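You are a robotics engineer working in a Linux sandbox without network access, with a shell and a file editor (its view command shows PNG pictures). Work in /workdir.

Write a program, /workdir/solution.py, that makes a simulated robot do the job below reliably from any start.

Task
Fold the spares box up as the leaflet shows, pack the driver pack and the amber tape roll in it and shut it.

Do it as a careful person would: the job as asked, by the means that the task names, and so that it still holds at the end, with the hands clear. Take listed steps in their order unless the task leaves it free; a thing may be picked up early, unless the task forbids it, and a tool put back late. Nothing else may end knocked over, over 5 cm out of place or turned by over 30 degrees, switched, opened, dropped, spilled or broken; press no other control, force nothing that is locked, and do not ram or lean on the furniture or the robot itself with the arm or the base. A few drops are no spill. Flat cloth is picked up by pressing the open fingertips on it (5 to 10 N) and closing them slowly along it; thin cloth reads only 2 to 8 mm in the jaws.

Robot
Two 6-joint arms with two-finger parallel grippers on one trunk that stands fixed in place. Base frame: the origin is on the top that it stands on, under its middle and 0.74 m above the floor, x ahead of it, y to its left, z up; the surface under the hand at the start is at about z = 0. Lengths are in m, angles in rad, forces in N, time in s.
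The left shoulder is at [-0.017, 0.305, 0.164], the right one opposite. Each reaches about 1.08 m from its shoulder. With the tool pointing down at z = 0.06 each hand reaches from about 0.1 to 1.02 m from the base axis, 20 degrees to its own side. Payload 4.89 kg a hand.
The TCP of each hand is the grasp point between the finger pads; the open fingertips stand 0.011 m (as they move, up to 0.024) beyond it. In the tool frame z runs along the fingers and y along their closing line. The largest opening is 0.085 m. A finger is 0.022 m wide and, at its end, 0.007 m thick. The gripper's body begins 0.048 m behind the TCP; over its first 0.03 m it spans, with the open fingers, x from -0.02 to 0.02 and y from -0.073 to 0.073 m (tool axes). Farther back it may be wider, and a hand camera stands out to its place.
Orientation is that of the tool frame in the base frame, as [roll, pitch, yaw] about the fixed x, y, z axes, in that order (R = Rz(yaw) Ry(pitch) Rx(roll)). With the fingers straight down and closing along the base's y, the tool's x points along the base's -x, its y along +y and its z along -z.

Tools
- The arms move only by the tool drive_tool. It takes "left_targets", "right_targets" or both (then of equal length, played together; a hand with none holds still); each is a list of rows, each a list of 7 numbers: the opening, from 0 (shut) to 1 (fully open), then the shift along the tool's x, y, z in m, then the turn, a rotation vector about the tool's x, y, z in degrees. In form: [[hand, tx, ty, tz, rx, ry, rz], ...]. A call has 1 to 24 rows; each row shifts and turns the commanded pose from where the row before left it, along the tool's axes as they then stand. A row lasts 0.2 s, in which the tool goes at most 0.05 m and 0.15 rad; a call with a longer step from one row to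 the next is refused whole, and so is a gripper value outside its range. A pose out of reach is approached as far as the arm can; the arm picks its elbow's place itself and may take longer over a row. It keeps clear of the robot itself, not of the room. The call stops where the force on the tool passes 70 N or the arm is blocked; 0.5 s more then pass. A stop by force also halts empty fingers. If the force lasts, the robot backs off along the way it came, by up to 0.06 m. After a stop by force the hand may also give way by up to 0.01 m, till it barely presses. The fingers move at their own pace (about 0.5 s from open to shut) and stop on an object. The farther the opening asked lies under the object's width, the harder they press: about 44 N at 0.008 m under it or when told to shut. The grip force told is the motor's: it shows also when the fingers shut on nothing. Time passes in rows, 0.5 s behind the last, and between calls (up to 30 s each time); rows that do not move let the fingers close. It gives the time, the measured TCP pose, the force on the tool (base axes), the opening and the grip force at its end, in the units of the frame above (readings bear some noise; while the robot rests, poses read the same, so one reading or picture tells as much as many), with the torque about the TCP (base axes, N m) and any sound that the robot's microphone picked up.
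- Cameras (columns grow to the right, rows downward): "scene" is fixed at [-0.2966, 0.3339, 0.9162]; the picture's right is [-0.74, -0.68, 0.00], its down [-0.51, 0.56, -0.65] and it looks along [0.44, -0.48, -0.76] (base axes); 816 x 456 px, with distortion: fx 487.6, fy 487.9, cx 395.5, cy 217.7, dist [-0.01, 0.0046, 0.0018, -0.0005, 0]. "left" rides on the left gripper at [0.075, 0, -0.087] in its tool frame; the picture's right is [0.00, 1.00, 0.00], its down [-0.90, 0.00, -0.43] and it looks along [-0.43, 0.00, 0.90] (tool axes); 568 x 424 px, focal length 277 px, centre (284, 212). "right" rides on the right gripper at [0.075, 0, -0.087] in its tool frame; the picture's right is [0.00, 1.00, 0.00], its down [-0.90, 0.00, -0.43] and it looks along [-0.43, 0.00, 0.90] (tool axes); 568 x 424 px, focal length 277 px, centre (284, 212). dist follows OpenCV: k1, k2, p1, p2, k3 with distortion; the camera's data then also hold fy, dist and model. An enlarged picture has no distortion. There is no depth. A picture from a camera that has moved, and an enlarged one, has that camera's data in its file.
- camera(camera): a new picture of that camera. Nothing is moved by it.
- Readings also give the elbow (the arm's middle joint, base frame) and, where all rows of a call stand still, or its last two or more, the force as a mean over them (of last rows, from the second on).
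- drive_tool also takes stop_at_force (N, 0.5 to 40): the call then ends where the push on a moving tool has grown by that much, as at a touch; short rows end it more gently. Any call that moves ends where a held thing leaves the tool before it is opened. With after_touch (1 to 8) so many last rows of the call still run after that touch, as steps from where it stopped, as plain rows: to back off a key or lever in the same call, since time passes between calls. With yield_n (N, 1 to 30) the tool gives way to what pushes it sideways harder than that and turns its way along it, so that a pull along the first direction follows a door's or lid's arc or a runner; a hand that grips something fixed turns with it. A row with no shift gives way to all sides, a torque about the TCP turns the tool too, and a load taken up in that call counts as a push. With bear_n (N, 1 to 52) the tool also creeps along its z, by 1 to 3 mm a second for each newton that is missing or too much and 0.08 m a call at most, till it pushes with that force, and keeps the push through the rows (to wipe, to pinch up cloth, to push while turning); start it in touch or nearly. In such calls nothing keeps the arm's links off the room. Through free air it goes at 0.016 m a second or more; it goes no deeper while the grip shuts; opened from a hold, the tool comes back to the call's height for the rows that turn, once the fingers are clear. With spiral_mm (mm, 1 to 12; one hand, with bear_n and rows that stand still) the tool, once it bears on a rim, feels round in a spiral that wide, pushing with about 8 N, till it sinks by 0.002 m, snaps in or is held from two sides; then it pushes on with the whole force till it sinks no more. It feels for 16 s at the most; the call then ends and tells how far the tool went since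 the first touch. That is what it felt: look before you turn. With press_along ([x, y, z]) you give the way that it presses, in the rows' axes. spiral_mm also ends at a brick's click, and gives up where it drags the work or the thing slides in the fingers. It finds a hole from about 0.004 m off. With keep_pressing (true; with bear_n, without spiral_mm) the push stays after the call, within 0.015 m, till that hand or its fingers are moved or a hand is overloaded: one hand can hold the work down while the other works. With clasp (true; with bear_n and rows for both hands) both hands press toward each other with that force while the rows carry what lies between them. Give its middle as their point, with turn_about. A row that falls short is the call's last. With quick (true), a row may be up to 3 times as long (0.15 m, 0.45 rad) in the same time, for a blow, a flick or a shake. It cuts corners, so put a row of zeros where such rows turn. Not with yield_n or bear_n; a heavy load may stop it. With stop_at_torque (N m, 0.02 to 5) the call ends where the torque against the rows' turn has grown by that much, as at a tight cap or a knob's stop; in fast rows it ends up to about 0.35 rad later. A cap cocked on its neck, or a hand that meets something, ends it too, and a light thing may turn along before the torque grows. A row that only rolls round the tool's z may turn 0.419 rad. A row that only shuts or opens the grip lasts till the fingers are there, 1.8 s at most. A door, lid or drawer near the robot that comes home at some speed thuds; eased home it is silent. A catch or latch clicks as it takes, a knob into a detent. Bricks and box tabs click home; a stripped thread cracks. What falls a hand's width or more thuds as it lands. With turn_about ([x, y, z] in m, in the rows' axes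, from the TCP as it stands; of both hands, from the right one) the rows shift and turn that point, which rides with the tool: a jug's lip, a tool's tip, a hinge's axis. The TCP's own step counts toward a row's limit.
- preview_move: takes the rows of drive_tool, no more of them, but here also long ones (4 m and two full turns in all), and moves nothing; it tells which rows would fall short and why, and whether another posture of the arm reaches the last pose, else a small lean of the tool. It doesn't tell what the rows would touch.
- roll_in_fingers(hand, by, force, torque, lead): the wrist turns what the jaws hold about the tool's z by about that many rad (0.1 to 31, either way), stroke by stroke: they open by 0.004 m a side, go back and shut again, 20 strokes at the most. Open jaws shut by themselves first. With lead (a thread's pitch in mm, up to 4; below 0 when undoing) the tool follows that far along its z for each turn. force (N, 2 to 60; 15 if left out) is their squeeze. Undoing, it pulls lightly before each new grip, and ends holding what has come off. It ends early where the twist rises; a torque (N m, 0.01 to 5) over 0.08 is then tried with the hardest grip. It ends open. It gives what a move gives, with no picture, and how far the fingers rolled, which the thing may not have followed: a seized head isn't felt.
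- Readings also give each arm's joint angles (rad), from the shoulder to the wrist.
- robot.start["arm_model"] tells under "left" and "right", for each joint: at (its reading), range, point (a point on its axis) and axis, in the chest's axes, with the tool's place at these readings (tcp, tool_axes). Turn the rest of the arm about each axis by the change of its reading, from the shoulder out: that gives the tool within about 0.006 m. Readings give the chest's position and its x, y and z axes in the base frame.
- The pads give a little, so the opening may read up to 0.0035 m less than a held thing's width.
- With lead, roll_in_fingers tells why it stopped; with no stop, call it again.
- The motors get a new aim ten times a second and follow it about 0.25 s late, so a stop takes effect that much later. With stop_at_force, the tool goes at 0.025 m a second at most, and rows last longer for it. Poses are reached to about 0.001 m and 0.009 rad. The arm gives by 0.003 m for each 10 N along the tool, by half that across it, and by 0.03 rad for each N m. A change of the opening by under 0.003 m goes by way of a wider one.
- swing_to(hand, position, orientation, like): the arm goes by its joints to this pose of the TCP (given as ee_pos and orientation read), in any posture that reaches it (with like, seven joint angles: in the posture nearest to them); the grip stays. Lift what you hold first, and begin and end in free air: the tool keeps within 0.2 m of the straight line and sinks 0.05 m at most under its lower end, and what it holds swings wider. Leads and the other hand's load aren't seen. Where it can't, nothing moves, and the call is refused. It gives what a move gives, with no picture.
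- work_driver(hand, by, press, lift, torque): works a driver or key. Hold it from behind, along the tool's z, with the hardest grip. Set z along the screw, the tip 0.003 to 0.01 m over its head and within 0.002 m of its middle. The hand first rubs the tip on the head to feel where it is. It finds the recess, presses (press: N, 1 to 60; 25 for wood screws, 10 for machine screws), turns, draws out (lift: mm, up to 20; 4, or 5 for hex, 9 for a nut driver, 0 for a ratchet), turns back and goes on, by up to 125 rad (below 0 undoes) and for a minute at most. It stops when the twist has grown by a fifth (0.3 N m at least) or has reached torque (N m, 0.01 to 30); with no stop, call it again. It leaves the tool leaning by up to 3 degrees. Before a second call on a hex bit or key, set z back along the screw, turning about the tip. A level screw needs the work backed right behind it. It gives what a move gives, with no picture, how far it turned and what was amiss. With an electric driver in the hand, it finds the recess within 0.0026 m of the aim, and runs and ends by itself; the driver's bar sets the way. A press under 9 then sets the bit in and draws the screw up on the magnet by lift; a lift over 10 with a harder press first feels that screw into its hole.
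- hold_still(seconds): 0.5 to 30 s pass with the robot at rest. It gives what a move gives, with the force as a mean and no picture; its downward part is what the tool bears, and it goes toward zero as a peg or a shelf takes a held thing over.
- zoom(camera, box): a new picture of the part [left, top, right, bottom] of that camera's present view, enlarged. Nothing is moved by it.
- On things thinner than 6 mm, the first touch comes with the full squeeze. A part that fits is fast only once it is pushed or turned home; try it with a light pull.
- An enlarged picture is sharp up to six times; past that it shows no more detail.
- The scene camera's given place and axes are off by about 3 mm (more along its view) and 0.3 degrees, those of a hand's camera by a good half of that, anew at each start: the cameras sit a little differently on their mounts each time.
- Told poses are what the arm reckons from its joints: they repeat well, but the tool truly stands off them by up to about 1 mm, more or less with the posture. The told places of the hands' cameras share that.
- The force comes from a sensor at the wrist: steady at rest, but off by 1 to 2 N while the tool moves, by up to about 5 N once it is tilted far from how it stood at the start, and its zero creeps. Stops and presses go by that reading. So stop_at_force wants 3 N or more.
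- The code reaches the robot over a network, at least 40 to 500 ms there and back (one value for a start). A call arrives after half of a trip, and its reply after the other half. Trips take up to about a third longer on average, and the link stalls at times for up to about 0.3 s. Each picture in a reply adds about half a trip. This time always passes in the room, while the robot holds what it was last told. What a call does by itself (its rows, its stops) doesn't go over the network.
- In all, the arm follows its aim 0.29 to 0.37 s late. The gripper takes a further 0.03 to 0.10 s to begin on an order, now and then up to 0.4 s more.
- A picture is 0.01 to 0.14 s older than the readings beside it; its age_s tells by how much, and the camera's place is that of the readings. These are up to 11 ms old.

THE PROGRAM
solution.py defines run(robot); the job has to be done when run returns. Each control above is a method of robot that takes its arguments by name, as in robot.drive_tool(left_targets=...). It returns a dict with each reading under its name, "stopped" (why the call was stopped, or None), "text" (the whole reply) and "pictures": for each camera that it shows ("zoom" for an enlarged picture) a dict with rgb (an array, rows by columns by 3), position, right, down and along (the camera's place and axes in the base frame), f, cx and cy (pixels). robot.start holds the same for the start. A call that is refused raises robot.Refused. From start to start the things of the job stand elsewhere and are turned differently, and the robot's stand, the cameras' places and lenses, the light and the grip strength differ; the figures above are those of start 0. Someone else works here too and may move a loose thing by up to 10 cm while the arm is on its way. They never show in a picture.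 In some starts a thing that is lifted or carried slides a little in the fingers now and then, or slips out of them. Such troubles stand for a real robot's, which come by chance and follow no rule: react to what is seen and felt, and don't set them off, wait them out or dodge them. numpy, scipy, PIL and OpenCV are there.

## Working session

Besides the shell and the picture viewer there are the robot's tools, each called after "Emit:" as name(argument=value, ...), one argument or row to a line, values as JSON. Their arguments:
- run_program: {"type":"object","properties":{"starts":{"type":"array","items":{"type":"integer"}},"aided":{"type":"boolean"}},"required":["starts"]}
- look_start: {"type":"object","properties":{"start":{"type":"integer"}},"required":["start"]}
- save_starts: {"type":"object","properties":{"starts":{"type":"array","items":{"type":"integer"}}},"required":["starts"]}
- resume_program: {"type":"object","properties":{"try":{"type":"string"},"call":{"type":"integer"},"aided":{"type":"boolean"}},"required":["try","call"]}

Start 0 reads:
t: 0.0
left_ee_pos: [0.4741, -0.0197, 0.2605]
left_orientation: [-3.141, 0.0, 3.14]
left_contact_force: [0.0, 0.0, 0.0]
left_ft_torque: [0.0, 0.0, 0.0]
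left_opening: 0.0853
left_grasp_force: 0.1
left_joint angles: [0.592, 0.248, 0.0, 1.513, 1.759, 1.571, 0.59]
left_elbow: [0.142, 0.3561, 0.5761]
right_ee_pos: [0.5299, -0.5781, 0.2368]
right_orientation: [3.142, 0.002, -3.142]
right_contact_force: [0.0, 0.0, 0.0]
right_ft_torque: [0.0, 0.0, 0.0]
right_opening: 0.0853
right_grasp_force: 0.0
right_joint angles: [-0.597, 0.002, 0.0, 1.854, 1.857, 1.571, -0.597]
right_elbow: [0.0651, -0.415, 0.5891]
chest position: [0.0, -0.0, 0.1639]
chest axes: [[1.0, -0.0002, 0.0], [0.0002, 1.0, 0.0], [0.0, 0.0, 1.0]]
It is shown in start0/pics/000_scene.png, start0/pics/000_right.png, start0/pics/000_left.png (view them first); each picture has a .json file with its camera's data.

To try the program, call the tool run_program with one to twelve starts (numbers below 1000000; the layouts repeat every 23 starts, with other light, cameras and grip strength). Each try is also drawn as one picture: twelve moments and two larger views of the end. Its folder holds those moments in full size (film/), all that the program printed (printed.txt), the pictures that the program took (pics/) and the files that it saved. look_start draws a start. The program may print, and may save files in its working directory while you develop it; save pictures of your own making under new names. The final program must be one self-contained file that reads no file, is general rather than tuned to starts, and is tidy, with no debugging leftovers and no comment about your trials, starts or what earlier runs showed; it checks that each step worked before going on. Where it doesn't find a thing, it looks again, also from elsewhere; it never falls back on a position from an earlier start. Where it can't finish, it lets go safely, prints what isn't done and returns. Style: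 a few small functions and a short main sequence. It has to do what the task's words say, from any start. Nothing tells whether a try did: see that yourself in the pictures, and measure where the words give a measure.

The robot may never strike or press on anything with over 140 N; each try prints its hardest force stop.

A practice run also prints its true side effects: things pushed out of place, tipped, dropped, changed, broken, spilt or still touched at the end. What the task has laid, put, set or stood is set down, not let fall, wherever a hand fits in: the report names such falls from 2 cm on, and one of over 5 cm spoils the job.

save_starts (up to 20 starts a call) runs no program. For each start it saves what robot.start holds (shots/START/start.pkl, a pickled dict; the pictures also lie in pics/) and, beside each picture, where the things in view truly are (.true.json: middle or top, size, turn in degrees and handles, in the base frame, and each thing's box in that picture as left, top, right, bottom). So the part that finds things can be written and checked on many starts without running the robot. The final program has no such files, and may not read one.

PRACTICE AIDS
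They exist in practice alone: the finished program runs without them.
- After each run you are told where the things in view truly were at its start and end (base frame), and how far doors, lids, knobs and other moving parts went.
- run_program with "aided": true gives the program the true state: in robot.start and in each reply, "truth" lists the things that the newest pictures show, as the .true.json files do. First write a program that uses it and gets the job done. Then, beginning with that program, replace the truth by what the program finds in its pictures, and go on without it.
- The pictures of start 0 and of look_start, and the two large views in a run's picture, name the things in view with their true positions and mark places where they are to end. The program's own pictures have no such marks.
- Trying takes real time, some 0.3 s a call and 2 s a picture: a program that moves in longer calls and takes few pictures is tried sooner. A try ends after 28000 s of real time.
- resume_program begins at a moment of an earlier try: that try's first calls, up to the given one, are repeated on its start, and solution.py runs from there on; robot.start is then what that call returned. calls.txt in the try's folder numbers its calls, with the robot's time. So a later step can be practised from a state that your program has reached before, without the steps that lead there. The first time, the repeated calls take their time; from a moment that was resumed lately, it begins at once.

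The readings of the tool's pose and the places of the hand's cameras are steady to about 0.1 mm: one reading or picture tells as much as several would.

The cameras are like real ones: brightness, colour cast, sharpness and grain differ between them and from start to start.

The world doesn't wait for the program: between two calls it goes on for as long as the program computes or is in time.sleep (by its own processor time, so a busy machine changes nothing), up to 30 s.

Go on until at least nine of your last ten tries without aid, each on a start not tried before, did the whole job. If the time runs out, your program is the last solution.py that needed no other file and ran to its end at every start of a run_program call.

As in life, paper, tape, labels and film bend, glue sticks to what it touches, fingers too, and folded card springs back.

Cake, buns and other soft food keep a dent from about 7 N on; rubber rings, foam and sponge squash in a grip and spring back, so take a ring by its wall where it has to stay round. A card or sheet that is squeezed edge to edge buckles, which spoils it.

```bash
cd /workdir; ls -laR . | head -50; for f in start0/pics/*.json; do echo $f; cat $f; echo; done; nproc; free -g
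```

```text
.:
total 16
drwxr-xr-x  4 agent agent 4096 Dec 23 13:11 .
drwxr-xr-x 22 root  root  4096 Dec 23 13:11 ..
drwxr-xr-x  2 agent agent 4096 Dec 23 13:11 pics
drwxr-xr-x  3 agent agent 4096 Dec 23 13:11 start0

./pics:
total 8
drwxr-xr-x 2 agent agent 4096 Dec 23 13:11 .
drwxr-xr-x 4 agent agent 4096 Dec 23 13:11 ..

./start0:
total 12
drwxr-xr-x 3 agent agent 4096 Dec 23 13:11 .
drwxr-xr-x 4 agent agent 4096 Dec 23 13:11 ..
drwxr-xr-x 2 agent agent 4096 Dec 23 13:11 pics

./start0/pics:
total 1056
drwxr-xr-x 2 agent agent   4096 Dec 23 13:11 .
drwxr-xr-x 3 agent agent   4096 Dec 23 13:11 ..
-rw-r--r-- 1 agent agent    192 Jan  1  1970 000_left.json
-rw-r--r-- 1 agent agent 315565 Jan  1  1970 000_left.png
-rw-r--r-- 1 agent agent    198 Jan  1  1970 000_right.json
-rw-r--r-- 1 agent agent 284048 Jan  1  1970 000_right.png
-rw-r--r-- 1 agent agent    276 Jan  1  1970 000_scene.json
-rw-r--r-- 1 agent agent 453719 Jan  1  1970 000_scene.png
start0/pics/000_left.json
{"position": [0.4001, -0.0193, 0.3472], "right": [-0.0001, 1.0, -0.0], "down": [0.9035, 0.0001, 0.4286], "along": [0.4286, -0.0, -0.9035], "f": 277.1, "cx": 284.0, "cy": 212.0, "age_s": 0.039}
start0/pics/000_right.json
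{"position": [0.4554, -0.5778, 0.3247], "right": [-0.0004, 1.0, -0.0004], "down": [0.9028, 0.0005, 0.4301], "along": [0.4301, -0.0001, -0.9028], "f": 277.1, "cx": 284.0, "cy": 212.0, "age_s": 0.028}
start0/pics/000_scene.json
{"position": [-0.2966, 0.3339, 0.9162], "right": [-0.737, -0.6759, 0.0], "down": [-0.5126, 0.5589, -0.6518], "along": [0.4406, -0.4804, -0.7584], "f": 487.6, "cx": 395.5, "cy": 217.7, "fy": 487.9, "dist": [-0.01, 0.0046, 0.0018, -0.0005, 0], "model": "radial", "age_s": 0.084}
2
               total        used        free      shared  buff/cache   available
Mem:               3           0           3           0           0           3
Swap:              0           0           0
```

View /workdir/start0/pics/000_scene.png

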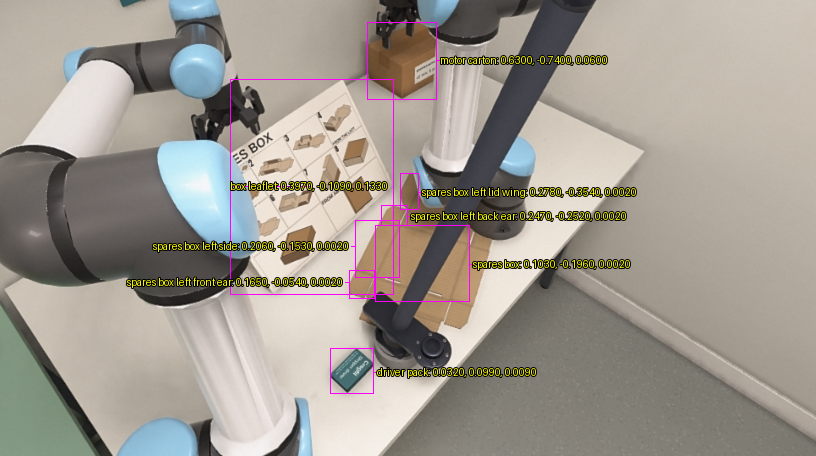

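View /workdir/start0/pics/000_right.png

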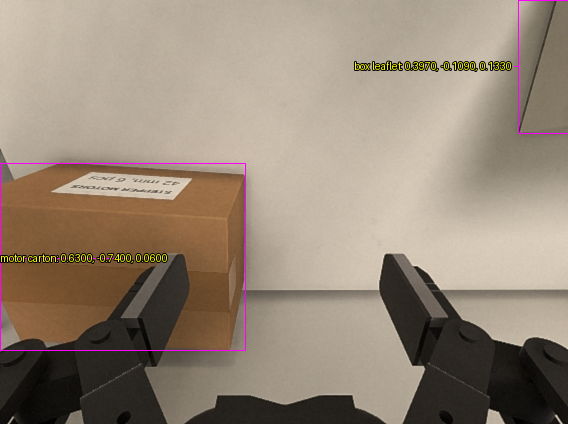

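View /workdir/start0/pics/000_left.png

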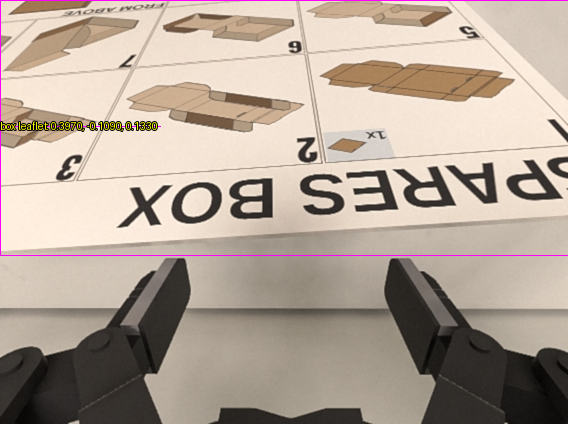

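Emit:
save_starts(
  starts=[0,1,2,3,4,5,6,7,8,9,10,11],
)

```text
shots/0: start.pkl, pics/000_scene.true.json, pics/000_right.true.json, pics/000_left.true.json
shots/1: start.pkl, pics/000_scene.true.json, pics/000_right.true.json, pics/000_left.true.json
shots/2: start.pkl, pics/000_scene.true.json, pics/000_right.true.json, pics/000_left.true.json
shots/3: start.pkl, pics/000_scene.true.json, pics/000_right.true.json, pics/000_left.true.json
shots/4: start.pkl, pics/000_scene.true.json, pics/000_right.true.json, pics/000_left.true.json
shots/5: start.pkl, pics/000_scene.true.json, pics/000_right.true.json, pics/000_left.true.json
shots/6: start.pkl, pics/000_scene.true.json, pics/000_right.true.json, pics/000_left.true.json
shots/7: start.pkl, pics/000_scene.true.json, pics/000_right.true.json, pics/000_left.true.json
shots/8: start.pkl, pics/000_scene.true.json, pics/000_right.true.json, pics/000_left.true.json
shots/9: start.pkl, pics/000_scene.true.json, pics/000_right.true.json, pics/000_left.true.json
shots/10: start.pkl, pics/000_scene.true.json, pics/000_right.true.json, pics/000_left.true.json
shots/11: start.pkl, pics/000_scene.true.json, pics/000_right.true.json, pics/000_left.true.json
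```

Emit:
look_start(
  start=1,
)

```text
t: 0.0
left_ee_pos: [0.386, -0.0441, 0.3374]
left_orientation: [-3.14, 0.002, 3.141]
left_contact_force: [0.0, 0.0, 0.0]
left_ft_torque: [0.0, 0.0, 0.0]
left_opening: 0.0851
left_grasp_force: 0.1
left_joint angles: [0.719, 0.138, 0.0, 1.447, 1.587, 1.571, 0.719]
left_elbow: [0.0989, 0.3759, 0.5851]
right_ee_pos: [0.2078, -0.9115, 0.2658]
right_orientation: [-3.141, 0.0, -3.141]
right_contact_force: [0.0, 0.0, 0.0]
right_ft_torque: [0.0, 0.0, 0.0]
right_opening: 0.0851
right_grasp_force: 0.0
right_joint angles: [-1.543, 0.03, 0.0, 1.751, 1.778, 1.571, -1.543]
right_elbow: [0.0669, -0.432, 0.5889]
chest position: [-0.0, 0.0001, 0.164]
chest axes: [[1.0, 0.0, 0.0], [0.0, 1.0, 0.0], [0.0, 0.0, 1.0]]
pictures: runs/002_start1/pics/000_scene.png, runs/002_start1/pics/000_right.png, runs/002_start1/pics/000_left.png
```

```bash
cd /workdir; ls -R shots/0; cat shots/0/pics/000_scene.true.json; echo; python3 -c "
import pickle,pprint
d=pickle.load(open('shots/0/start.pkl','rb'))
for k,v in d.items():
    if k!='pictures': print(k); pprint.pprint(v,width=200)
"
```

```text
shots/0:
pics
start.pkl

shots/0/pics:
000_left.json
000_left.png
000_left.true.json
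000_right.json
000_right.png
000_right.true.json
000_scene.json
000_scene.png
000_scene.true.json
{"time_s": 0.0, "things": [{"name": "spares box", "centre": [0.103, -0.196, 0.002], "size": [0.173, 0.163, 0.003], "yaw": -158.0, "tilt": 0, "foot_top_z": [0.0, 0.003], "box": [375, 225, 469, 301]}, {"name": "driver pack", "centre": [0.032, 0.099, 0.009], "size": [0.072, 0.046, 0.018], "yaw": 91.0, "tilt": 0, "foot_top_z": [0.0, 0.018], "box": [330, 348, 373, 393]}, {"name": "box leaflet", "centre": [0.397, -0.109, 0.133], "size": [0.42, 0.193, 0.265], "yaw": -86.0, "tilt": 0, "foot_top_z": [0.0, 0.265], "box": [230, 79, 393, 294]}, {"name": "motor carton", "centre": [0.63, -0.74, 0.06], "size": [0.22, 0.16, 0.12], "yaw": -94.0, "tilt": 0, "foot_top_z": [0.0, 0.12], "box": [367, 22, 436, 99]}, {"name": "spares box left side", "centre": [0.206, -0.153, 0.002], "moves": "turns", "axis": [0.38, -0.92, 0.0], "pivot": [0.183, -0.163, 0.002], "now": 0.0, "shut_open": [90.0, 0.0], "box": [355, 220, 399, 277]}, {"name": "spares box left front ear", "centre": [0.165, -0.054, 0.002], "handles": [[0.147, -0.037, 0.002]], "moves": "turns", "axis": [0.92, 0.38, 0.0], "pivot": [0.177, -0.081, 0.002], "now": -0.0, "shut_open": [90.0, 0.0], "box": [349, 270, 374, 298]}, {"name": "spares box left lid wing", "centre": [0.278, -0.354, 0.002], "handles": [[0.297, -0.359, 0.002]], "moves": "turns", "axis": [0.38, -0.92, 0.0], "pivot": [0.258, -0.358, 0.002], "now": 0.0, "shut_open": [90.0, 0.0], "box": [400, 173, 418, 209]}, {"name": "spares box left back ear", "centre": [0.247, -0.252, 0.002], "handles": [[0.246, -0.276, 0.002]], "moves": "turns", "axis": [-0.92, -0.38, 0.0], "pivot": [0.237, -0.225, 0.002], "now": 0.0, "shut_open": [90.0, 0.0], "box": [381, 205, 407, 225]}]}
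stopped
None
text
('t: 0.0\n'
 'left_ee_pos: [0.4741, -0.0197, 0.2605]\n'
 'left_orientation: [-3.141, 0.0, 3.14]\n'
 'left_contact_force: [0.0, 0.0, 0.0]\n'
 'left_ft_torque: [0.0, 0.0, 0.0]\n'
 'left_opening: 0.0853\n'
 'left_grasp_force: 0.1\n'
 'left_joint angles: [0.592, 0.248, 0.0, 1.513, 1.759, 1.571, 0.59]\n'
 'left_elbow: [0.142, 0.3561, 0.5761]\n'
 'right_ee_pos: [0.5299, -0.5781, 0.2368]\n'
 'right_orientation: [3.142, 0.002, -3.142]\n'
 'right_contact_force: [0.0, 0.0, 0.0]\n'
 'right_ft_torque: [0.0, 0.0, 0.0]\n'
 'right_opening: 0.0853\n'
 'right_grasp_force: 0.0\n'
 'right_joint angles: [-0.597, 0.002, 0.0, 1.854, 1.857, 1.571, -0.597]\n'
 'right_elbow: [0.0651, -0.415, 0.5891]\n'
 'chest position: [0.0, -0.0, 0.1639]\n'
 'chest axes: [[1.0, -0.0002, 0.0], [0.0002, 1.0, 0.0], [0.0, 0.0, 1.0]]')
t
0.0
left_ee_pos
[0.4741, -0.0197, 0.2605]
left_orientation
[-3.141, 0.0, 3.14]
left_contact_force
[0.0, 0.0, 0.0]
left_ft_torque
[0.0, 0.0, 0.0]
left_opening
0.0853
left_grasp_force
0.1
left_joint angles
[0.592, 0.248, 0.0, 1.513, 1.759, 1.571, 0.59]
left_elbow
[0.142, 0.3561, 0.5761]
right_ee_pos
[0.5299, -0.5781, 0.2368]
right_orientation
[3.142, 0.002, -3.142]
right_contact_force
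[0.0, 0.0, 0.0]
right_ft_torque
[0.0, 0.0, 0.0]
right_opening
0.0853
right_grasp_force
0.0
right_joint angles
[-0.597, 0.002, 0.0, 1.854, 1.857, 1.571, -0.597]
right_elbow
[0.0651, -0.415, 0.5891]
chest position
[0.0, -0.0, 0.1639]
chest axes
[[1.0, -0.0002, 0.0], [0.0002, 1.0, 0.0], [0.0, 0.0, 1.0]]
arm_model
{'left': {'at': [0.59132, 0.24714, 0.0, 1.51268, 1.75982, 1.57027, 0.59062],
          'axis': [[0.0, 0.0, -1.0], [0.5575, 0.8302, 0.0], [0.0, 0.0, 0.0], [0.5575, 0.8302, 0.0], [-0.5575, -0.8302, 0.0], [0.8302, -0.5575, 0.0001], [0.0001, 0.0005, 1.0]],
          'point': [[0.06, 0.42, 0.0], [-0.0169, 0.3054, 0.0], [-0.0169, 0.3054, 0.0], [0.1424, 0.3563, 0.4121], [0.462, 0.1416, 0.3385], [0.3912, 0.0362, 0.3385], [0.4742, -0.0196, 0.2385]],
          'range': [[-2.96706, 2.96706], [-1.65806, 1.95477], [0.0, 0.0], [0.03491, 2.86234], [-1.15192, 4.76475], [-2.96706, 2.96706], [-3.05433, 3.05433]],
          'slides': [False, False, False, False, False, False, False],
          'tcp': [0.4742, -0.0197, 0.0965],
          'tool_axes': [[-1.0, 0.0007, 0.0001], [0.0007, 1.0, -0.0005], [-0.0001, -0.0005, -1.0]]},
 'right': {'at': [-0.59778, 0.00227, 0.0, 1.85371, 1.85738, 1.57045, -0.59708],
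           'axis': [[0.0, 0.0, 1.0], [0.5628, 0.8266, 0.0], [0.0, 0.0, 0.0], [0.5628, 0.8266, 0.0], [-0.5628, -0.8266, 0.0], [-0.8266, 0.5628, -0.0014], [0.0014, -0.0005, -1.0]],
           'point': [[0.06, -0.42, 0.0], [0.1377, -0.3059, 0.0], [0.1377, -0.3059, 0.0], [0.0647, -0.4147, 0.425], [0.3757, -0.6264, 0.3147], [0.4471, -0.5215, 0.3147], [0.5299, -0.5778, 0.2149]],
           'range': [[-2.96706, 2.96706], [-1.65806, 1.95477], [0.0, 0.0], [0.03491, 2.86234], [-1.15192, 4.76475], [-2.96706, 2.96706], [-3.05433, 3.05433]],
           'slides': [False, False, False, False, False, False, False],
           'tcp': [0.5301, -0.5779, 0.0728],
           'tool_axes': [[-1.0, 0.0006, -0.0014], [0.0006, 1.0, -0.0005], [0.0014, -0.0005, -1.0]]}}
```

View /workdir/runs/002_start1/pics/000_scene.png

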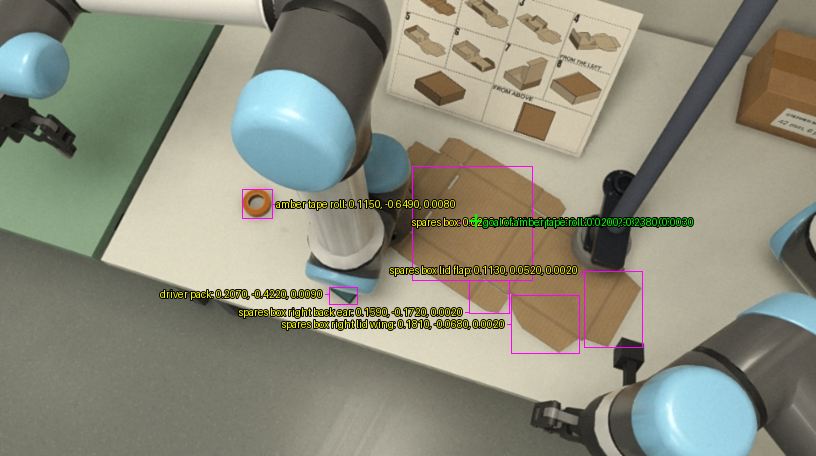

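Emit:
save_starts(
  starts=[12,13,14,15,16,17,18,19,20,21,22],
)

```text
shots/12: start.pkl, pics/000_scene.true.json, pics/000_right.true.json, pics/000_left.true.json
shots/13: start.pkl, pics/000_scene.true.json, pics/000_right.true.json, pics/000_left.true.json
shots/14: start.pkl, pics/000_scene.true.json, pics/000_right.true.json, pics/000_left.true.json
shots/15: start.pkl, pics/000_scene.true.json, pics/000_right.true.json, pics/000_left.true.json
shots/16: start.pkl, pics/000_scene.true.json, pics/000_right.true.json, pics/000_left.true.json
shots/17: start.pkl, pics/000_scene.true.json, pics/000_right.true.json, pics/000_left.true.json
shots/18: start.pkl, pics/000_scene.true.json, pics/000_right.true.json, pics/000_left.true.json
shots/19: start.pkl, pics/000_scene.true.json, pics/000_right.true.json, pics/000_left.true.json
shots/20: start.pkl, pics/000_scene.true.json, pics/000_right.true.json, pics/000_left.true.json
shots/21: start.pkl, pics/000_scene.true.json, pics/000_right.true.json, pics/000_left.true.json
shots/22: start.pkl, pics/000_scene.true.json, pics/000_right.true.json, pics/000_left.true.json
```

```bash
cd /workdir; mkdir -p tmp; cat > tmp/ov.py <<'E'
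import json,pickle,numpy as np
from PIL import Image, ImageDraw
for s in range(23):
    d=pickle.load(open(f'shots/{s}/start.pkl','rb'))
    print('==',s,'L',d['left_ee_pos'],d['left_orientation'],'R',d['right_ee_pos'],d['right_orientation'],'chest',d['chest position'])
    p=d['pictures']['scene']; print('  cam',p['position'],p['along'],p['f'],p['rgb'].shape, d['pictures']['left']['f'])
    seen={}
    for c in ['scene','left','right']:
        for t in json.load(open(f'shots/{s}/pics/000_{c}.true.json'))['things']:
            seen[t['name']]=t
    for n,t in seen.items():
        if 'size' in t: print('  ',n,t['centre'],t['size'],t.get('yaw'))
for k in range(4):
    im=Image.new('RGB',(816*2,456*3))
    for i in range(6):
        s=k*6+i
        if s>22: break
        d=pickle.load(open(f'shots/{s}/start.pkl','rb'))
        a=Image.fromarray(d['pictures']['scene']['rgb']); ImageDraw.Draw(a).text((5,5),str(s),fill=(255,0,0))
        im.paste(a,((i%2)*816,(i//2)*456))
    im.save(f'tmp/ov{k}.png')
E
python3 tmp/ov.py
```

```text
== 0 L [0.4741, -0.0197, 0.2605] [-3.141, 0.0, 3.14] R [0.5299, -0.5781, 0.2368] [3.142, 0.002, -3.142] chest [0.0, -0.0, 0.1639]
  cam [-0.2966  0.3339  0.9162] [ 0.4406 -0.4804 -0.7584] 487.6 (456, 816, 3) 277.1
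   spares box [0.103, -0.196, 0.002] [0.173, 0.163, 0.003] -158.0
   driver pack [0.032, 0.099, 0.009] [0.072, 0.046, 0.018] 91.0
   box leaflet [0.397, -0.109, 0.133] [0.42, 0.193, 0.265] -86.0
   motor carton [0.63, -0.74, 0.06] [0.22, 0.16, 0.12] -94.0
== 1 L [0.386, -0.0441, 0.3374] [-3.14, 0.002, 3.141] R [0.2078, -0.9115, 0.2658] [-3.141, 0.0, -3.141] chest [-0.0, 0.0001, 0.164]
  cam [ 0.482  -0.2532  1.0917] [-0.3596 -0.115  -0.926 ] 607.4 (456, 816, 3) 277.1
   spares box [0.02, -0.24, 0.002] [0.173, 0.163, 0.003] -18.0
   driver pack [0.207, -0.422, 0.009] [0.072, 0.046, 0.018] -19.0Traceback (most recent call last):
  File "/workdir/tmp/ov.py", line 12, in <module>
    if 'size' in t: print('  ',n,t['centre'],t['size'],t.get('yaw'))
                                 ~^^^^^^^^^^
KeyError: 'centre'
```

```bash
cd /workdir; sed -i "s/t\['centre'\],t\['size'\]/t.get('centre',t.get('top')),t['size']/" tmp/ov.py; python3 tmp/ov.py; cat shots/1/pics/000_scene.true.json
```

```text
== 0 L [0.4741, -0.0197, 0.2605] [-3.141, 0.0, 3.14] R [0.5299, -0.5781, 0.2368] [3.142, 0.002, -3.142] chest [0.0, -0.0, 0.1639]
  cam [-0.2966  0.3339  0.9162] [ 0.4406 -0.4804 -0.7584] 487.6 (456, 816, 3) 277.1
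   spares box [0.103, -0.196, 0.002] [0.173, 0.163, 0.003] -158.0
   driver pack [0.032, 0.099, 0.009] [0.072, 0.046, 0.018] 91.0
   box leaflet [0.397, -0.109, 0.133] [0.42, 0.193, 0.265] -86.0
   motor carton [0.63, -0.74, 0.06] [0.22, 0.16, 0.12] -94.0
== 1 L [0.386, -0.0441, 0.3374] [-3.14, 0.002, 3.141] R [0.2078, -0.9115, 0.2658] [-3.141, 0.0, -3.141] chest [-0.0, 0.0001, 0.164]
  cam [ 0.482  -0.2532  1.0917] [-0.3596 -0.115  -0.926 ] 607.4 (456, 816, 3) 277.1
   spares box [0.02, -0.24, 0.002] [0.173, 0.163, 0.003] -18.0
   driver pack [0.207, -0.422, 0.009] [0.072, 0.046, 0.018] -19.0
   spares box inside [0.02, -0.238, 0.003] [0.146, 0.126] -18.0
   amber tape roll [0.115, -0.649, 0.008] [0.054, 0.054, 0.016] 26.0
== 2 L [0.3815, 0.6577, 0.3308] [3.141, 0.0, 3.14] R [0.5741, -0.1796, 0.305] [3.139, -0.002, -3.14] chest [-0.0001, 0.0001, 0.164]
  cam [-0.0792  0.2148  1.1546] [ 0.3094 -0.0073 -0.9509] 460.1 (456, 816, 3) 277.1
   spares box [0.153, -0.072, 0.002] [0.173, 0.163, 0.003] 175.0
   driver pack [0.117, 0.243, 0.009] [0.072, 0.046, 0.018] 83.0
   spares box inside [0.153, -0.074, 0.003] [0.146, 0.126] 175.0
   amber tape roll [0.315, 0.096, 0.008] [0.054, 0.054, 0.016] -173.0
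   box leaflet [0.545, -0.066, 0.133] [0.42, 0.193, 0.265] -89.0
== 3 L [0.6742, 0.4075, 0.234] [3.142, 0.0, 3.142] R [0.5492, -0.1146, 0.2865] [3.142, 0.002, 3.14] chest [-0.0, -0.0, 0.164]
  cam [-0.5126  0.5338  1.1543] [ 0.5124 -0.435  -0.7404] 623.6 (456, 816, 3) 277.1
   spares box [0.179, -0.08, 0.002] [0.173, 0.163, 0.003] -146.0
   driver pack [0.31, 0.153, 0.009] [0.072, 0.046, 0.018] 61.0
   spares box inside [0.18, -0.081, 0.003] [0.146, 0.126] -146.0
   amber tape roll [0.125, 0.164, 0.008] [0.054, 0.054, 0.016] 0.0
   box leaflet [0.539, -0.031, 0.133] [0.42, 0.193, 0.265] -72.0
== 4 L [0.5389, 0.3767, 0.3163] [3.141, 0.0, 3.141] R [0.5529, -0.0919, 0.2827] [-3.142, -0.002, -3.142] chest [-0.0, 0.0001, 0.1641]
  cam [-0.0489  0.3139  1.1108] [ 0.187  -0.2919 -0.938 ] 540.5 (456, 816, 3) 277.1
   spares box [0.248, -0.04, 0.002] [0.173, 0.163, 0.003] 160.0
   spares box inside [0.248, -0.042, 0.003] [0.146, 0.126] 160.0
   amber tape roll [0.004, 0.179, 0.008] [0.054, 0.054, 0.016] 50.0
   box leaflet [0.564, -0.037, 0.133] [0.42, 0.193, 0.265] -85.0
== 5 L [0.3871, -0.0302, 0.2705] [-3.142, 0.0, 3.142] R [0.4543, -0.5226, 0.2634] [-3.141, -0.002, -3.14] chest [0.0001, 0.0, 0.1642]
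  cam [-0.3105  0.238   0.9493] [ 0.3617 -0.3354 -0.8699] 533.3 (456, 816, 3) 277.1
   spares box [0.085, -0.178, 0.002] [0.173, 0.163, 0.003] -158.0
   driver pack [0.192, 0.1, 0.009] [0.072, 0.046, 0.018] -141.0
   amber tape roll [0.067, 0.233, 0.008] [0.054, 0.054, 0.016] 121.0
   box leaflet [0.42, -0.084, 0.133] [0.42, 0.193, 0.265] -80.0
   motor carton [0.63, -0.74, 0.06] [0.22, 0.16, 0.12] -94.0
== 6 L [0.5598, 0.04, 0.3278] [-3.141, 0.0, -3.14] R [0.5286, -0.5479, 0.3091] [3.142, 0.0, -3.142] chest [0.0001, 0.0001, 0.1641]
  cam [ 0.8792 -0.7047  0.645 ] [-0.5823  0.6379 -0.504 ] 623.6 (456, 816, 3) 277.1
   spares box [0.222, 0.001, 0.002] [0.173, 0.163, 0.003] -37.0
   driver pack [0.051, -0.194, 0.009] [0.072, 0.046, 0.018] -41.0
   spares box inside [0.223, 0.003, 0.003] [0.146, 0.126] -37.0
   amber tape roll [0.325, -0.196, 0.008] [0.054, 0.054, 0.016] 6.0
== 7 L [0.642, 0.085, 0.2608] [-3.142, 0.0, -3.142] R [0.5096, -0.5035, 0.2391] [3.142, 0.0, -3.141] chest [0.0, 0.0, 0.1639]
  cam [-0.3374  0.1866  0.8377] [ 0.5801 -0.3608 -0.7303] 558.6 (456, 816, 3) 277.1
   spares box [0.065, -0.162, 0.002] [0.173, 0.163, 0.003] -180.0
   driver pack [0.177, 0.211, 0.009] [0.072, 0.046, 0.018] -152.0
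   spares box inside [0.065, -0.164, 0.003] [0.146, 0.126] -180.0
   amber tape roll [0.257, 0.038, 0.008] [0.054, 0.054, 0.016] 112.0
   motor carton [0.63, -0.74, 0.06] [0.22, 0.16, 0.12] -94.0
   box leaflet [0.484, -0.175, 0.133] [0.42, 0.193, 0.265] -70.0
== 8 L [0.5565, 0.0708, 0.2673] [3.141, 0.0, 3.141] R [0.5649, -0.4034, 0.2924] [-3.142, -0.002, 3.141] chest [-0.0, -0.0001, 0.1641]
  cam [0.259  0.7396 0.4607] [-0.0767 -0.9235 -0.3759] 621.4 (456, 816, 3) 277.1
   spares box [0.094, -0.157, 0.002] [0.173, 0.163, 0.003] 168.0
   driver pack [0.145, 0.138, 0.009] [0.072, 0.046, 0.018] 166.0
   spares box inside [0.094, -0.159, 0.003] [0.146, 0.126] 168.0
   amber tape roll [0.289, 0.036, 0.008] [0.054, 0.054, 0.016] 73.0
   box leaflet [0.519, -0.136, 0.133] [0.42, 0.193, 0.265] -108.0
   motor carton [0.63, -0.74, 0.06] [0.22, 0.16, 0.12] -94.0
== 9 L [0.3154, 0.7686, 0.3274] [-3.142, 0.0, 3.14] R [0.5615, -0.0052, 0.3108] [3.141, 0.002, 3.14] chest [0.0001, -0.0, 0.1642]
  cam [-0.0806  0.0451  1.1693] [ 0.2907  0.1432 -0.946 ] 407.3 (456, 816, 3) 277.1
   spares box [0.227, 0.001, 0.002] [0.173, 0.163, 0.003] 156.0
   driver pack [0.243, 0.305, 0.009] [0.072, 0.046, 0.018] 85.0
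   spares box inside [0.227, -0.001, 0.003] [0.146, 0.126] 156.0
   amber tape roll [0.025, 0.176, 0.008] [0.054, 0.054, 0.016] 64.0
   box leaflet [0.515, -0.018, 0.133] [0.42, 0.193, 0.265] -84.0
   clogged hot end [0.38, 1.12, 0.06] [0.028, 0.028, 0.079] -90.0
== 10 L [0.6364, 0.1177, 0.2387] [3.141, 0.0, -3.142] R [0.5558, -0.3794, 0.2643] [-3.138, -0.002, -3.14] chest [-0.0002, -0.0001, 0.1641]
  cam [0.0037 0.1249 1.034 ] [ 0.2062 -0.2353 -0.9498] 375.5 (456, 816, 3) 277.1
   spares box [0.202, -0.149, 0.002] [0.173, 0.163, 0.003] -161.0
   driver pack [0.233, 0.182, 0.009] [0.072, 0.046, 0.018] 29.0
   spares box inside [0.202, -0.151, 0.003] [0.146, 0.126] -161.0
   amber tape roll [0.114, 0.123, 0.008] [0.054, 0.054, 0.016] -52.0
   box leaflet [0.497, -0.112, 0.133] [0.42, 0.193, 0.265] -93.0
   motor carton [0.68, -0.69, 0.06] [0.22, 0.16, 0.12] -94.0
== 11 L [0.5611, 0.0142, 0.304] [-3.141, 0.0, 3.142] R [0.4414, -0.4183, 0.3294] [-3.141, 0.0, 3.14] chest [-0.0001, 0.0001, 0.164]
  cam [-0.3215  0.7858  1.4803] [ 0.3077 -0.5515 -0.7754] 623.6 (456, 816, 3) 277.1
   spares box [0.087, -0.202, 0.002] [0.173, 0.163, 0.003] 150.0
   driver pack [0.162, 0.053, 0.009] [0.072, 0.046, 0.018] 115.0
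   spares box inside [0.086, -0.203, 0.003] [0.146, 0.126] 150.0
   amber tape roll [0.163, 0.164, 0.008] [0.054, 0.054, 0.016] 148.0
   box leaflet [0.431, -0.23, 0.133] [0.42, 0.193, 0.265] -98.0
== 12 L [0.1754, 0.8157, 0.3134] [3.14, 0.0, 3.141] R [0.4744, 0.0228, 0.2721] [-3.142, 0.002, -3.141] chest [-0.0001, 0.0, 0.1641]
  cam [-0.7656 -0.314   1.4838] [ 0.5199  0.3436 -0.7821] 623.6 (456, 816, 3) 277.1
   spares box [0.082, 0.158, 0.002] [0.173, 0.163, 0.003] -179.0
   driver pack [0.211, 0.404, 0.009] [0.072, 0.046, 0.018] 177.0
   spares box inside [0.082, 0.157, 0.003] [0.146, 0.126] -179.0
   amber tape roll [0.285, 0.263, 0.008] [0.054, 0.054, 0.016] -175.0
   box leaflet [0.49, 0.103, 0.133] [0.42, 0.193, 0.265] -109.0
== 13 L [0.387, -0.0308, 0.3307] [3.142, 0.0, -3.141] R [0.5362, -0.5444, 0.2734] [-3.141, 0.002, 3.141] chest [0.0, 0.0, 0.164]
  cam [-0.3861  0.3964  0.8095] [ 0.4733 -0.5995 -0.6454] 560.4 (456, 816, 3) 277.1
   spares box [0.034, -0.165, 0.002] [0.173, 0.163, 0.003] 176.0
   driver pack [0.269, 0.199, 0.009] [0.072, 0.046, 0.018] -49.0
   spares box inside [0.034, -0.167, 0.003] [0.146, 0.126] 176.0
   amber tape roll [0.297, -0.029, 0.008] [0.054, 0.054, 0.016] 121.0
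   box leaflet [0.497, -0.135, 0.133] [0.42, 0.193, 0.265] -79.0
   motor carton [0.63, -0.74, 0.06] [0.22, 0.16, 0.12] -94.0
== 14 L [0.2069, 0.9259, 0.2914] [3.141, 0.0, 3.142] R [0.383, 0.0683, 0.2887] [3.14, 0.002, 3.142] chest [0.0, 0.0001, 0.1641]
  cam [-0.6632 -0.2303  1.0619] [ 0.5614  0.411  -0.7183] 600.9 (456, 816, 3) 277.1
   spares box [0.078, 0.233, 0.002] [0.173, 0.163, 0.003] 158.0
   driver pack [0.307, 0.521, 0.009] [0.072, 0.046, 0.018] -8.0
   spares box inside [0.078, 0.231, 0.003] [0.146, 0.126] 158.0
   amber tape roll [0.162, 0.622, 0.008] [0.054, 0.054, 0.016] 63.0
   box leaflet [0.492, 0.183, 0.133] [0.42, 0.193, 0.265] -99.0
== 15 L [0.4423, 0.5129, 0.2347] [-3.142, -0.002, 3.14] R [0.3849, 0.0592, 0.3044] [-3.142, 0.0, 3.14] chest [0.0, -0.0002, 0.164]
  cam [-0.0499 -0.0503  1.1299] [ 0.293   0.2053 -0.9338] 554.5 (456, 816, 3) 277.1
   spares box [0.191, -0.008, 0.002] [0.173, 0.163, 0.003] -166.0
   driver pack [0.25, 0.268, 0.009] [0.072, 0.046, 0.018] 99.0
   spares box inside [0.191, -0.01, 0.003] [0.146, 0.126] -166.0
   amber tape roll [0.052, 0.276, 0.008] [0.054, 0.054, 0.016] -41.0
   box leaflet [0.508, -0.186, 0.133] [0.42, 0.193, 0.265] -108.0
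== 16 L [0.3363, 0.7135, 0.2437] [-3.141, 0.0, -3.14] R [0.4672, -0.0838, 0.3413] [3.142, 0.0, -3.141] chest [0.0, 0.0001, 0.1641]
  cam [-0.075   0.0622  1.1729] [ 0.262   0.0703 -0.9625] 568.0 (456, 816, 3) 277.1
   spares box [0.175, -0.055, 0.002] [0.173, 0.163, 0.003] -178.0
   driver pack [0.136, 0.26, 0.009] [0.072, 0.046, 0.018] 115.0
   spares box inside [0.175, -0.057, 0.003] [0.146, 0.126] -178.0
   amber tape roll [0.245, 0.208, 0.008] [0.054, 0.054, 0.016] 70.0
   box leaflet [0.527, -0.122, 0.133] [0.42, 0.193, 0.265] -91.0
   motor unit [0.26, 1.08, 0.025] [0.128, 0.054, 0.05] -90.0
== 17 L [0.5577, 0.0604, 0.3168] [3.141, 0.0, -3.14] R [0.483, -0.4976, 0.313] [3.142, 0.0, -3.141] chest [0.0, 0.0001, 0.164]
  cam [0.1291 0.8143 0.4053] [ 0.031  -0.9597 -0.2795] 617.2 (456, 816, 3) 277.1
   spares box [0.126, -0.174, 0.002] [0.173, 0.163, 0.003] 169.0
   driver pack [0.086, 0.184, 0.009] [0.072, 0.046, 0.018] -161.0
   spares box inside [0.126, -0.176, 0.003] [0.146, 0.126] 169.0
   amber tape roll [0.259, 0.094, 0.008] [0.054, 0.054, 0.016] 9.0
   box leaflet [0.521, -0.107, 0.133] [0.42, 0.193, 0.265] -104.0
   motor carton [0.63, -0.74, 0.06] [0.22, 0.16, 0.12] -94.0
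== 18 L [0.3005, 0.7742, 0.3076] [3.138, 0.0, 3.14] R [0.4754, 0.0082, 0.2843] [-3.142, 0.0, -3.141] chest [-0.0002, 0.0, 0.164]
  cam [-0.8547  0.9599  0.7421] [ 0.7764 -0.4907 -0.3955] 623.6 (456, 816, 3) 277.1
   spares box [0.161, -0.044, 0.002] [0.173, 0.163, 0.003] 173.0
   spares box inside [0.161, -0.045, 0.003] [0.146, 0.126] 173.0
   amber tape roll [0.254, 0.224, 0.008] [0.054, 0.054, 0.016] -159.0
   box leaflet [0.532, -0.064, 0.133] [0.42, 0.193, 0.265] -70.0
   clogged hot end [0.38, 1.07, 0.06] [0.028, 0.028, 0.079] -90.0
   new hot end [0.38, 1.11, 0.06] [0.028, 0.028, 0.079] -90.0
== 19 L [0.5229, 0.35, 0.2659] [-3.14, 0.0, -3.14] R [0.6086, -0.206, 0.3213] [-3.142, 0.002, 3.141] chest [0.0001, 0.0001, 0.164]
  cam [-0.0957 -0.671   0.8819] [ 0.2311  0.5541 -0.7997] 493.0 (456, 816, 3) 277.1
   spares box [0.193, -0.157, 0.002] [0.173, 0.163, 0.003] 157.0
   driver pack [0.386, 0.22, 0.009] [0.072, 0.046, 0.018] 67.0
   spares box inside [0.192, -0.158, 0.003] [0.146, 0.126] 157.0
   amber tape roll [0.072, 0.214, 0.008] [0.054, 0.054, 0.016] -169.0
   box leaflet [0.495, -0.212, 0.133] [0.42, 0.193, 0.265] -85.0
== 20 L [0.5297, 0.1842, 0.3195] [3.141, 0.0, -3.142] R [0.6261, -0.4348, 0.2383] [3.141, 0.0, 3.141] chest [0.0, -0.0001, 0.1642]
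  cam [-0.0645  0.0829  1.085 ] [ 0.3096 -0.0509 -0.9495] 346.3 (456, 816, 3) 277.1
   spares box [0.174, -0.143, 0.002] [0.173, 0.163, 0.003] 162.0
   driver pack [0.218, 0.156, 0.009] [0.072, 0.046, 0.018] 11.0
   spares box inside [0.174, -0.145, 0.003] [0.146, 0.126] 162.0
   amber tape roll [0.061, 0.147, 0.008] [0.054, 0.054, 0.016] -178.0
   motor carton [0.68, -0.69, 0.06] [0.22, 0.16, 0.12] -94.0
   box leaflet [0.513, -0.03, 0.133] [0.42, 0.193, 0.265] -99.0
== 21 L [0.6335, 0.0597, 0.2596] [-3.141, 0.0, 3.142] R [0.4739, -0.428, 0.2628] [-3.14, 0.002, 3.142] chest [0.0, -0.0, 0.164]
  cam [-0.1073 -0.0299  0.8419] [ 0.3664 -0.2079 -0.9069] 290.3 (456, 816, 3) 277.1
   spares box [0.062, -0.172, 0.002] [0.173, 0.163, 0.003] -157.0
   driver pack [0.234, 0.242, 0.009] [0.072, 0.046, 0.018] 103.0
   spares box inside [0.063, -0.174, 0.003] [0.146, 0.126] -157.0
   amber tape roll [0.125, 0.118, 0.008] [0.054, 0.054, 0.016] 71.0
   box leaflet [0.438, -0.122, 0.133] [0.42, 0.193, 0.265] -97.0
   motor carton [0.63, -0.74, 0.06] [0.22, 0.16, 0.12] -94.0
== 22 L [0.5209, 0.2087, 0.2605] [3.141, 0.0, 3.141] R [0.5648, -0.1842, 0.2674] [-3.142, 0.0, 3.14] chest [-0.0001, 0.0001, 0.1642]
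  cam [-0.2015  0.2873  0.8867] [ 0.4628 -0.2858 -0.8392] 429.4 (456, 816, 3) 277.1
   spares box [0.231, -0.123, 0.002] [0.173, 0.163, 0.003] -173.0
   spares box inside [0.231, -0.125, 0.003] [0.146, 0.126] -173.0
   amber tape roll [0.085, 0.134, 0.008] [0.054, 0.054, 0.016] -92.0
   box leaflet [0.576, -0.098, 0.133] [0.42, 0.193, 0.265] -91.0
{"time_s": 0.0, "things": [{"name": "spares box", "centre": [0.02, -0.24, 0.002], "size": [0.173, 0.163, 0.003], "yaw": -18.0, "tilt": 0, "foot_top_z": [0.0, 0.003], "box": [412, 166, 532, 280]}, {"name": "driver pack", "centre": [0.207, -0.422, 0.009], "size": [0.072, 0.046, 0.018], "yaw": -19.0, "tilt": 0, "foot_top_z": [0.0, 0.018], "box": [329, 287, 357, 304]}, {"name": "spares box inside", "top": [0.02, -0.238, 0.003], "size": [0.146, 0.126], "yaw": -18.0}, {"name": "amber tape roll", "centre": [0.115, -0.649, 0.008], "size": [0.054, 0.054, 0.016], "yaw": 26.0, "tilt": 0, "foot_top_z": [0.0, 0.016], "box": [242, 189, 272, 218]}, {"name": "spares box right lid wing", "centre": [0.181, -0.068, 0.002], "handles": [[0.199, -0.062, 0.002]], "moves": "turns", "axis": [-0.3, -0.95, 0.0], "pivot": [0.162, -0.065, 0.002], "now": 0.0, "shut_open": [90.0, 0.0], "box": [511, 295, 579, 353]}, {"name": "spares box right back ear", "centre": [0.159, -0.172, 0.002], "handles": [[0.162, -0.15, 0.002]], "moves": "turns", "axis": [0.95, -0.3, 0.0], "pivot": [0.151, -0.2, 0.002], "now": 0.0, "shut_open": [90.0, 0.0], "box": [469, 280, 509, 313]}, {"name": "spares box lid flap", "centre": [0.113, 0.052, 0.002], "handles": [[0.117, 0.066, 0.002]], "moves": "turns", "axis": [0.95, -0.3, 0.0], "pivot": [0.106, 0.032, 0.002], "now": 0.0, "shut_open": [90.0, 0.0], "box": [584, 271, 642, 347]}]}
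```

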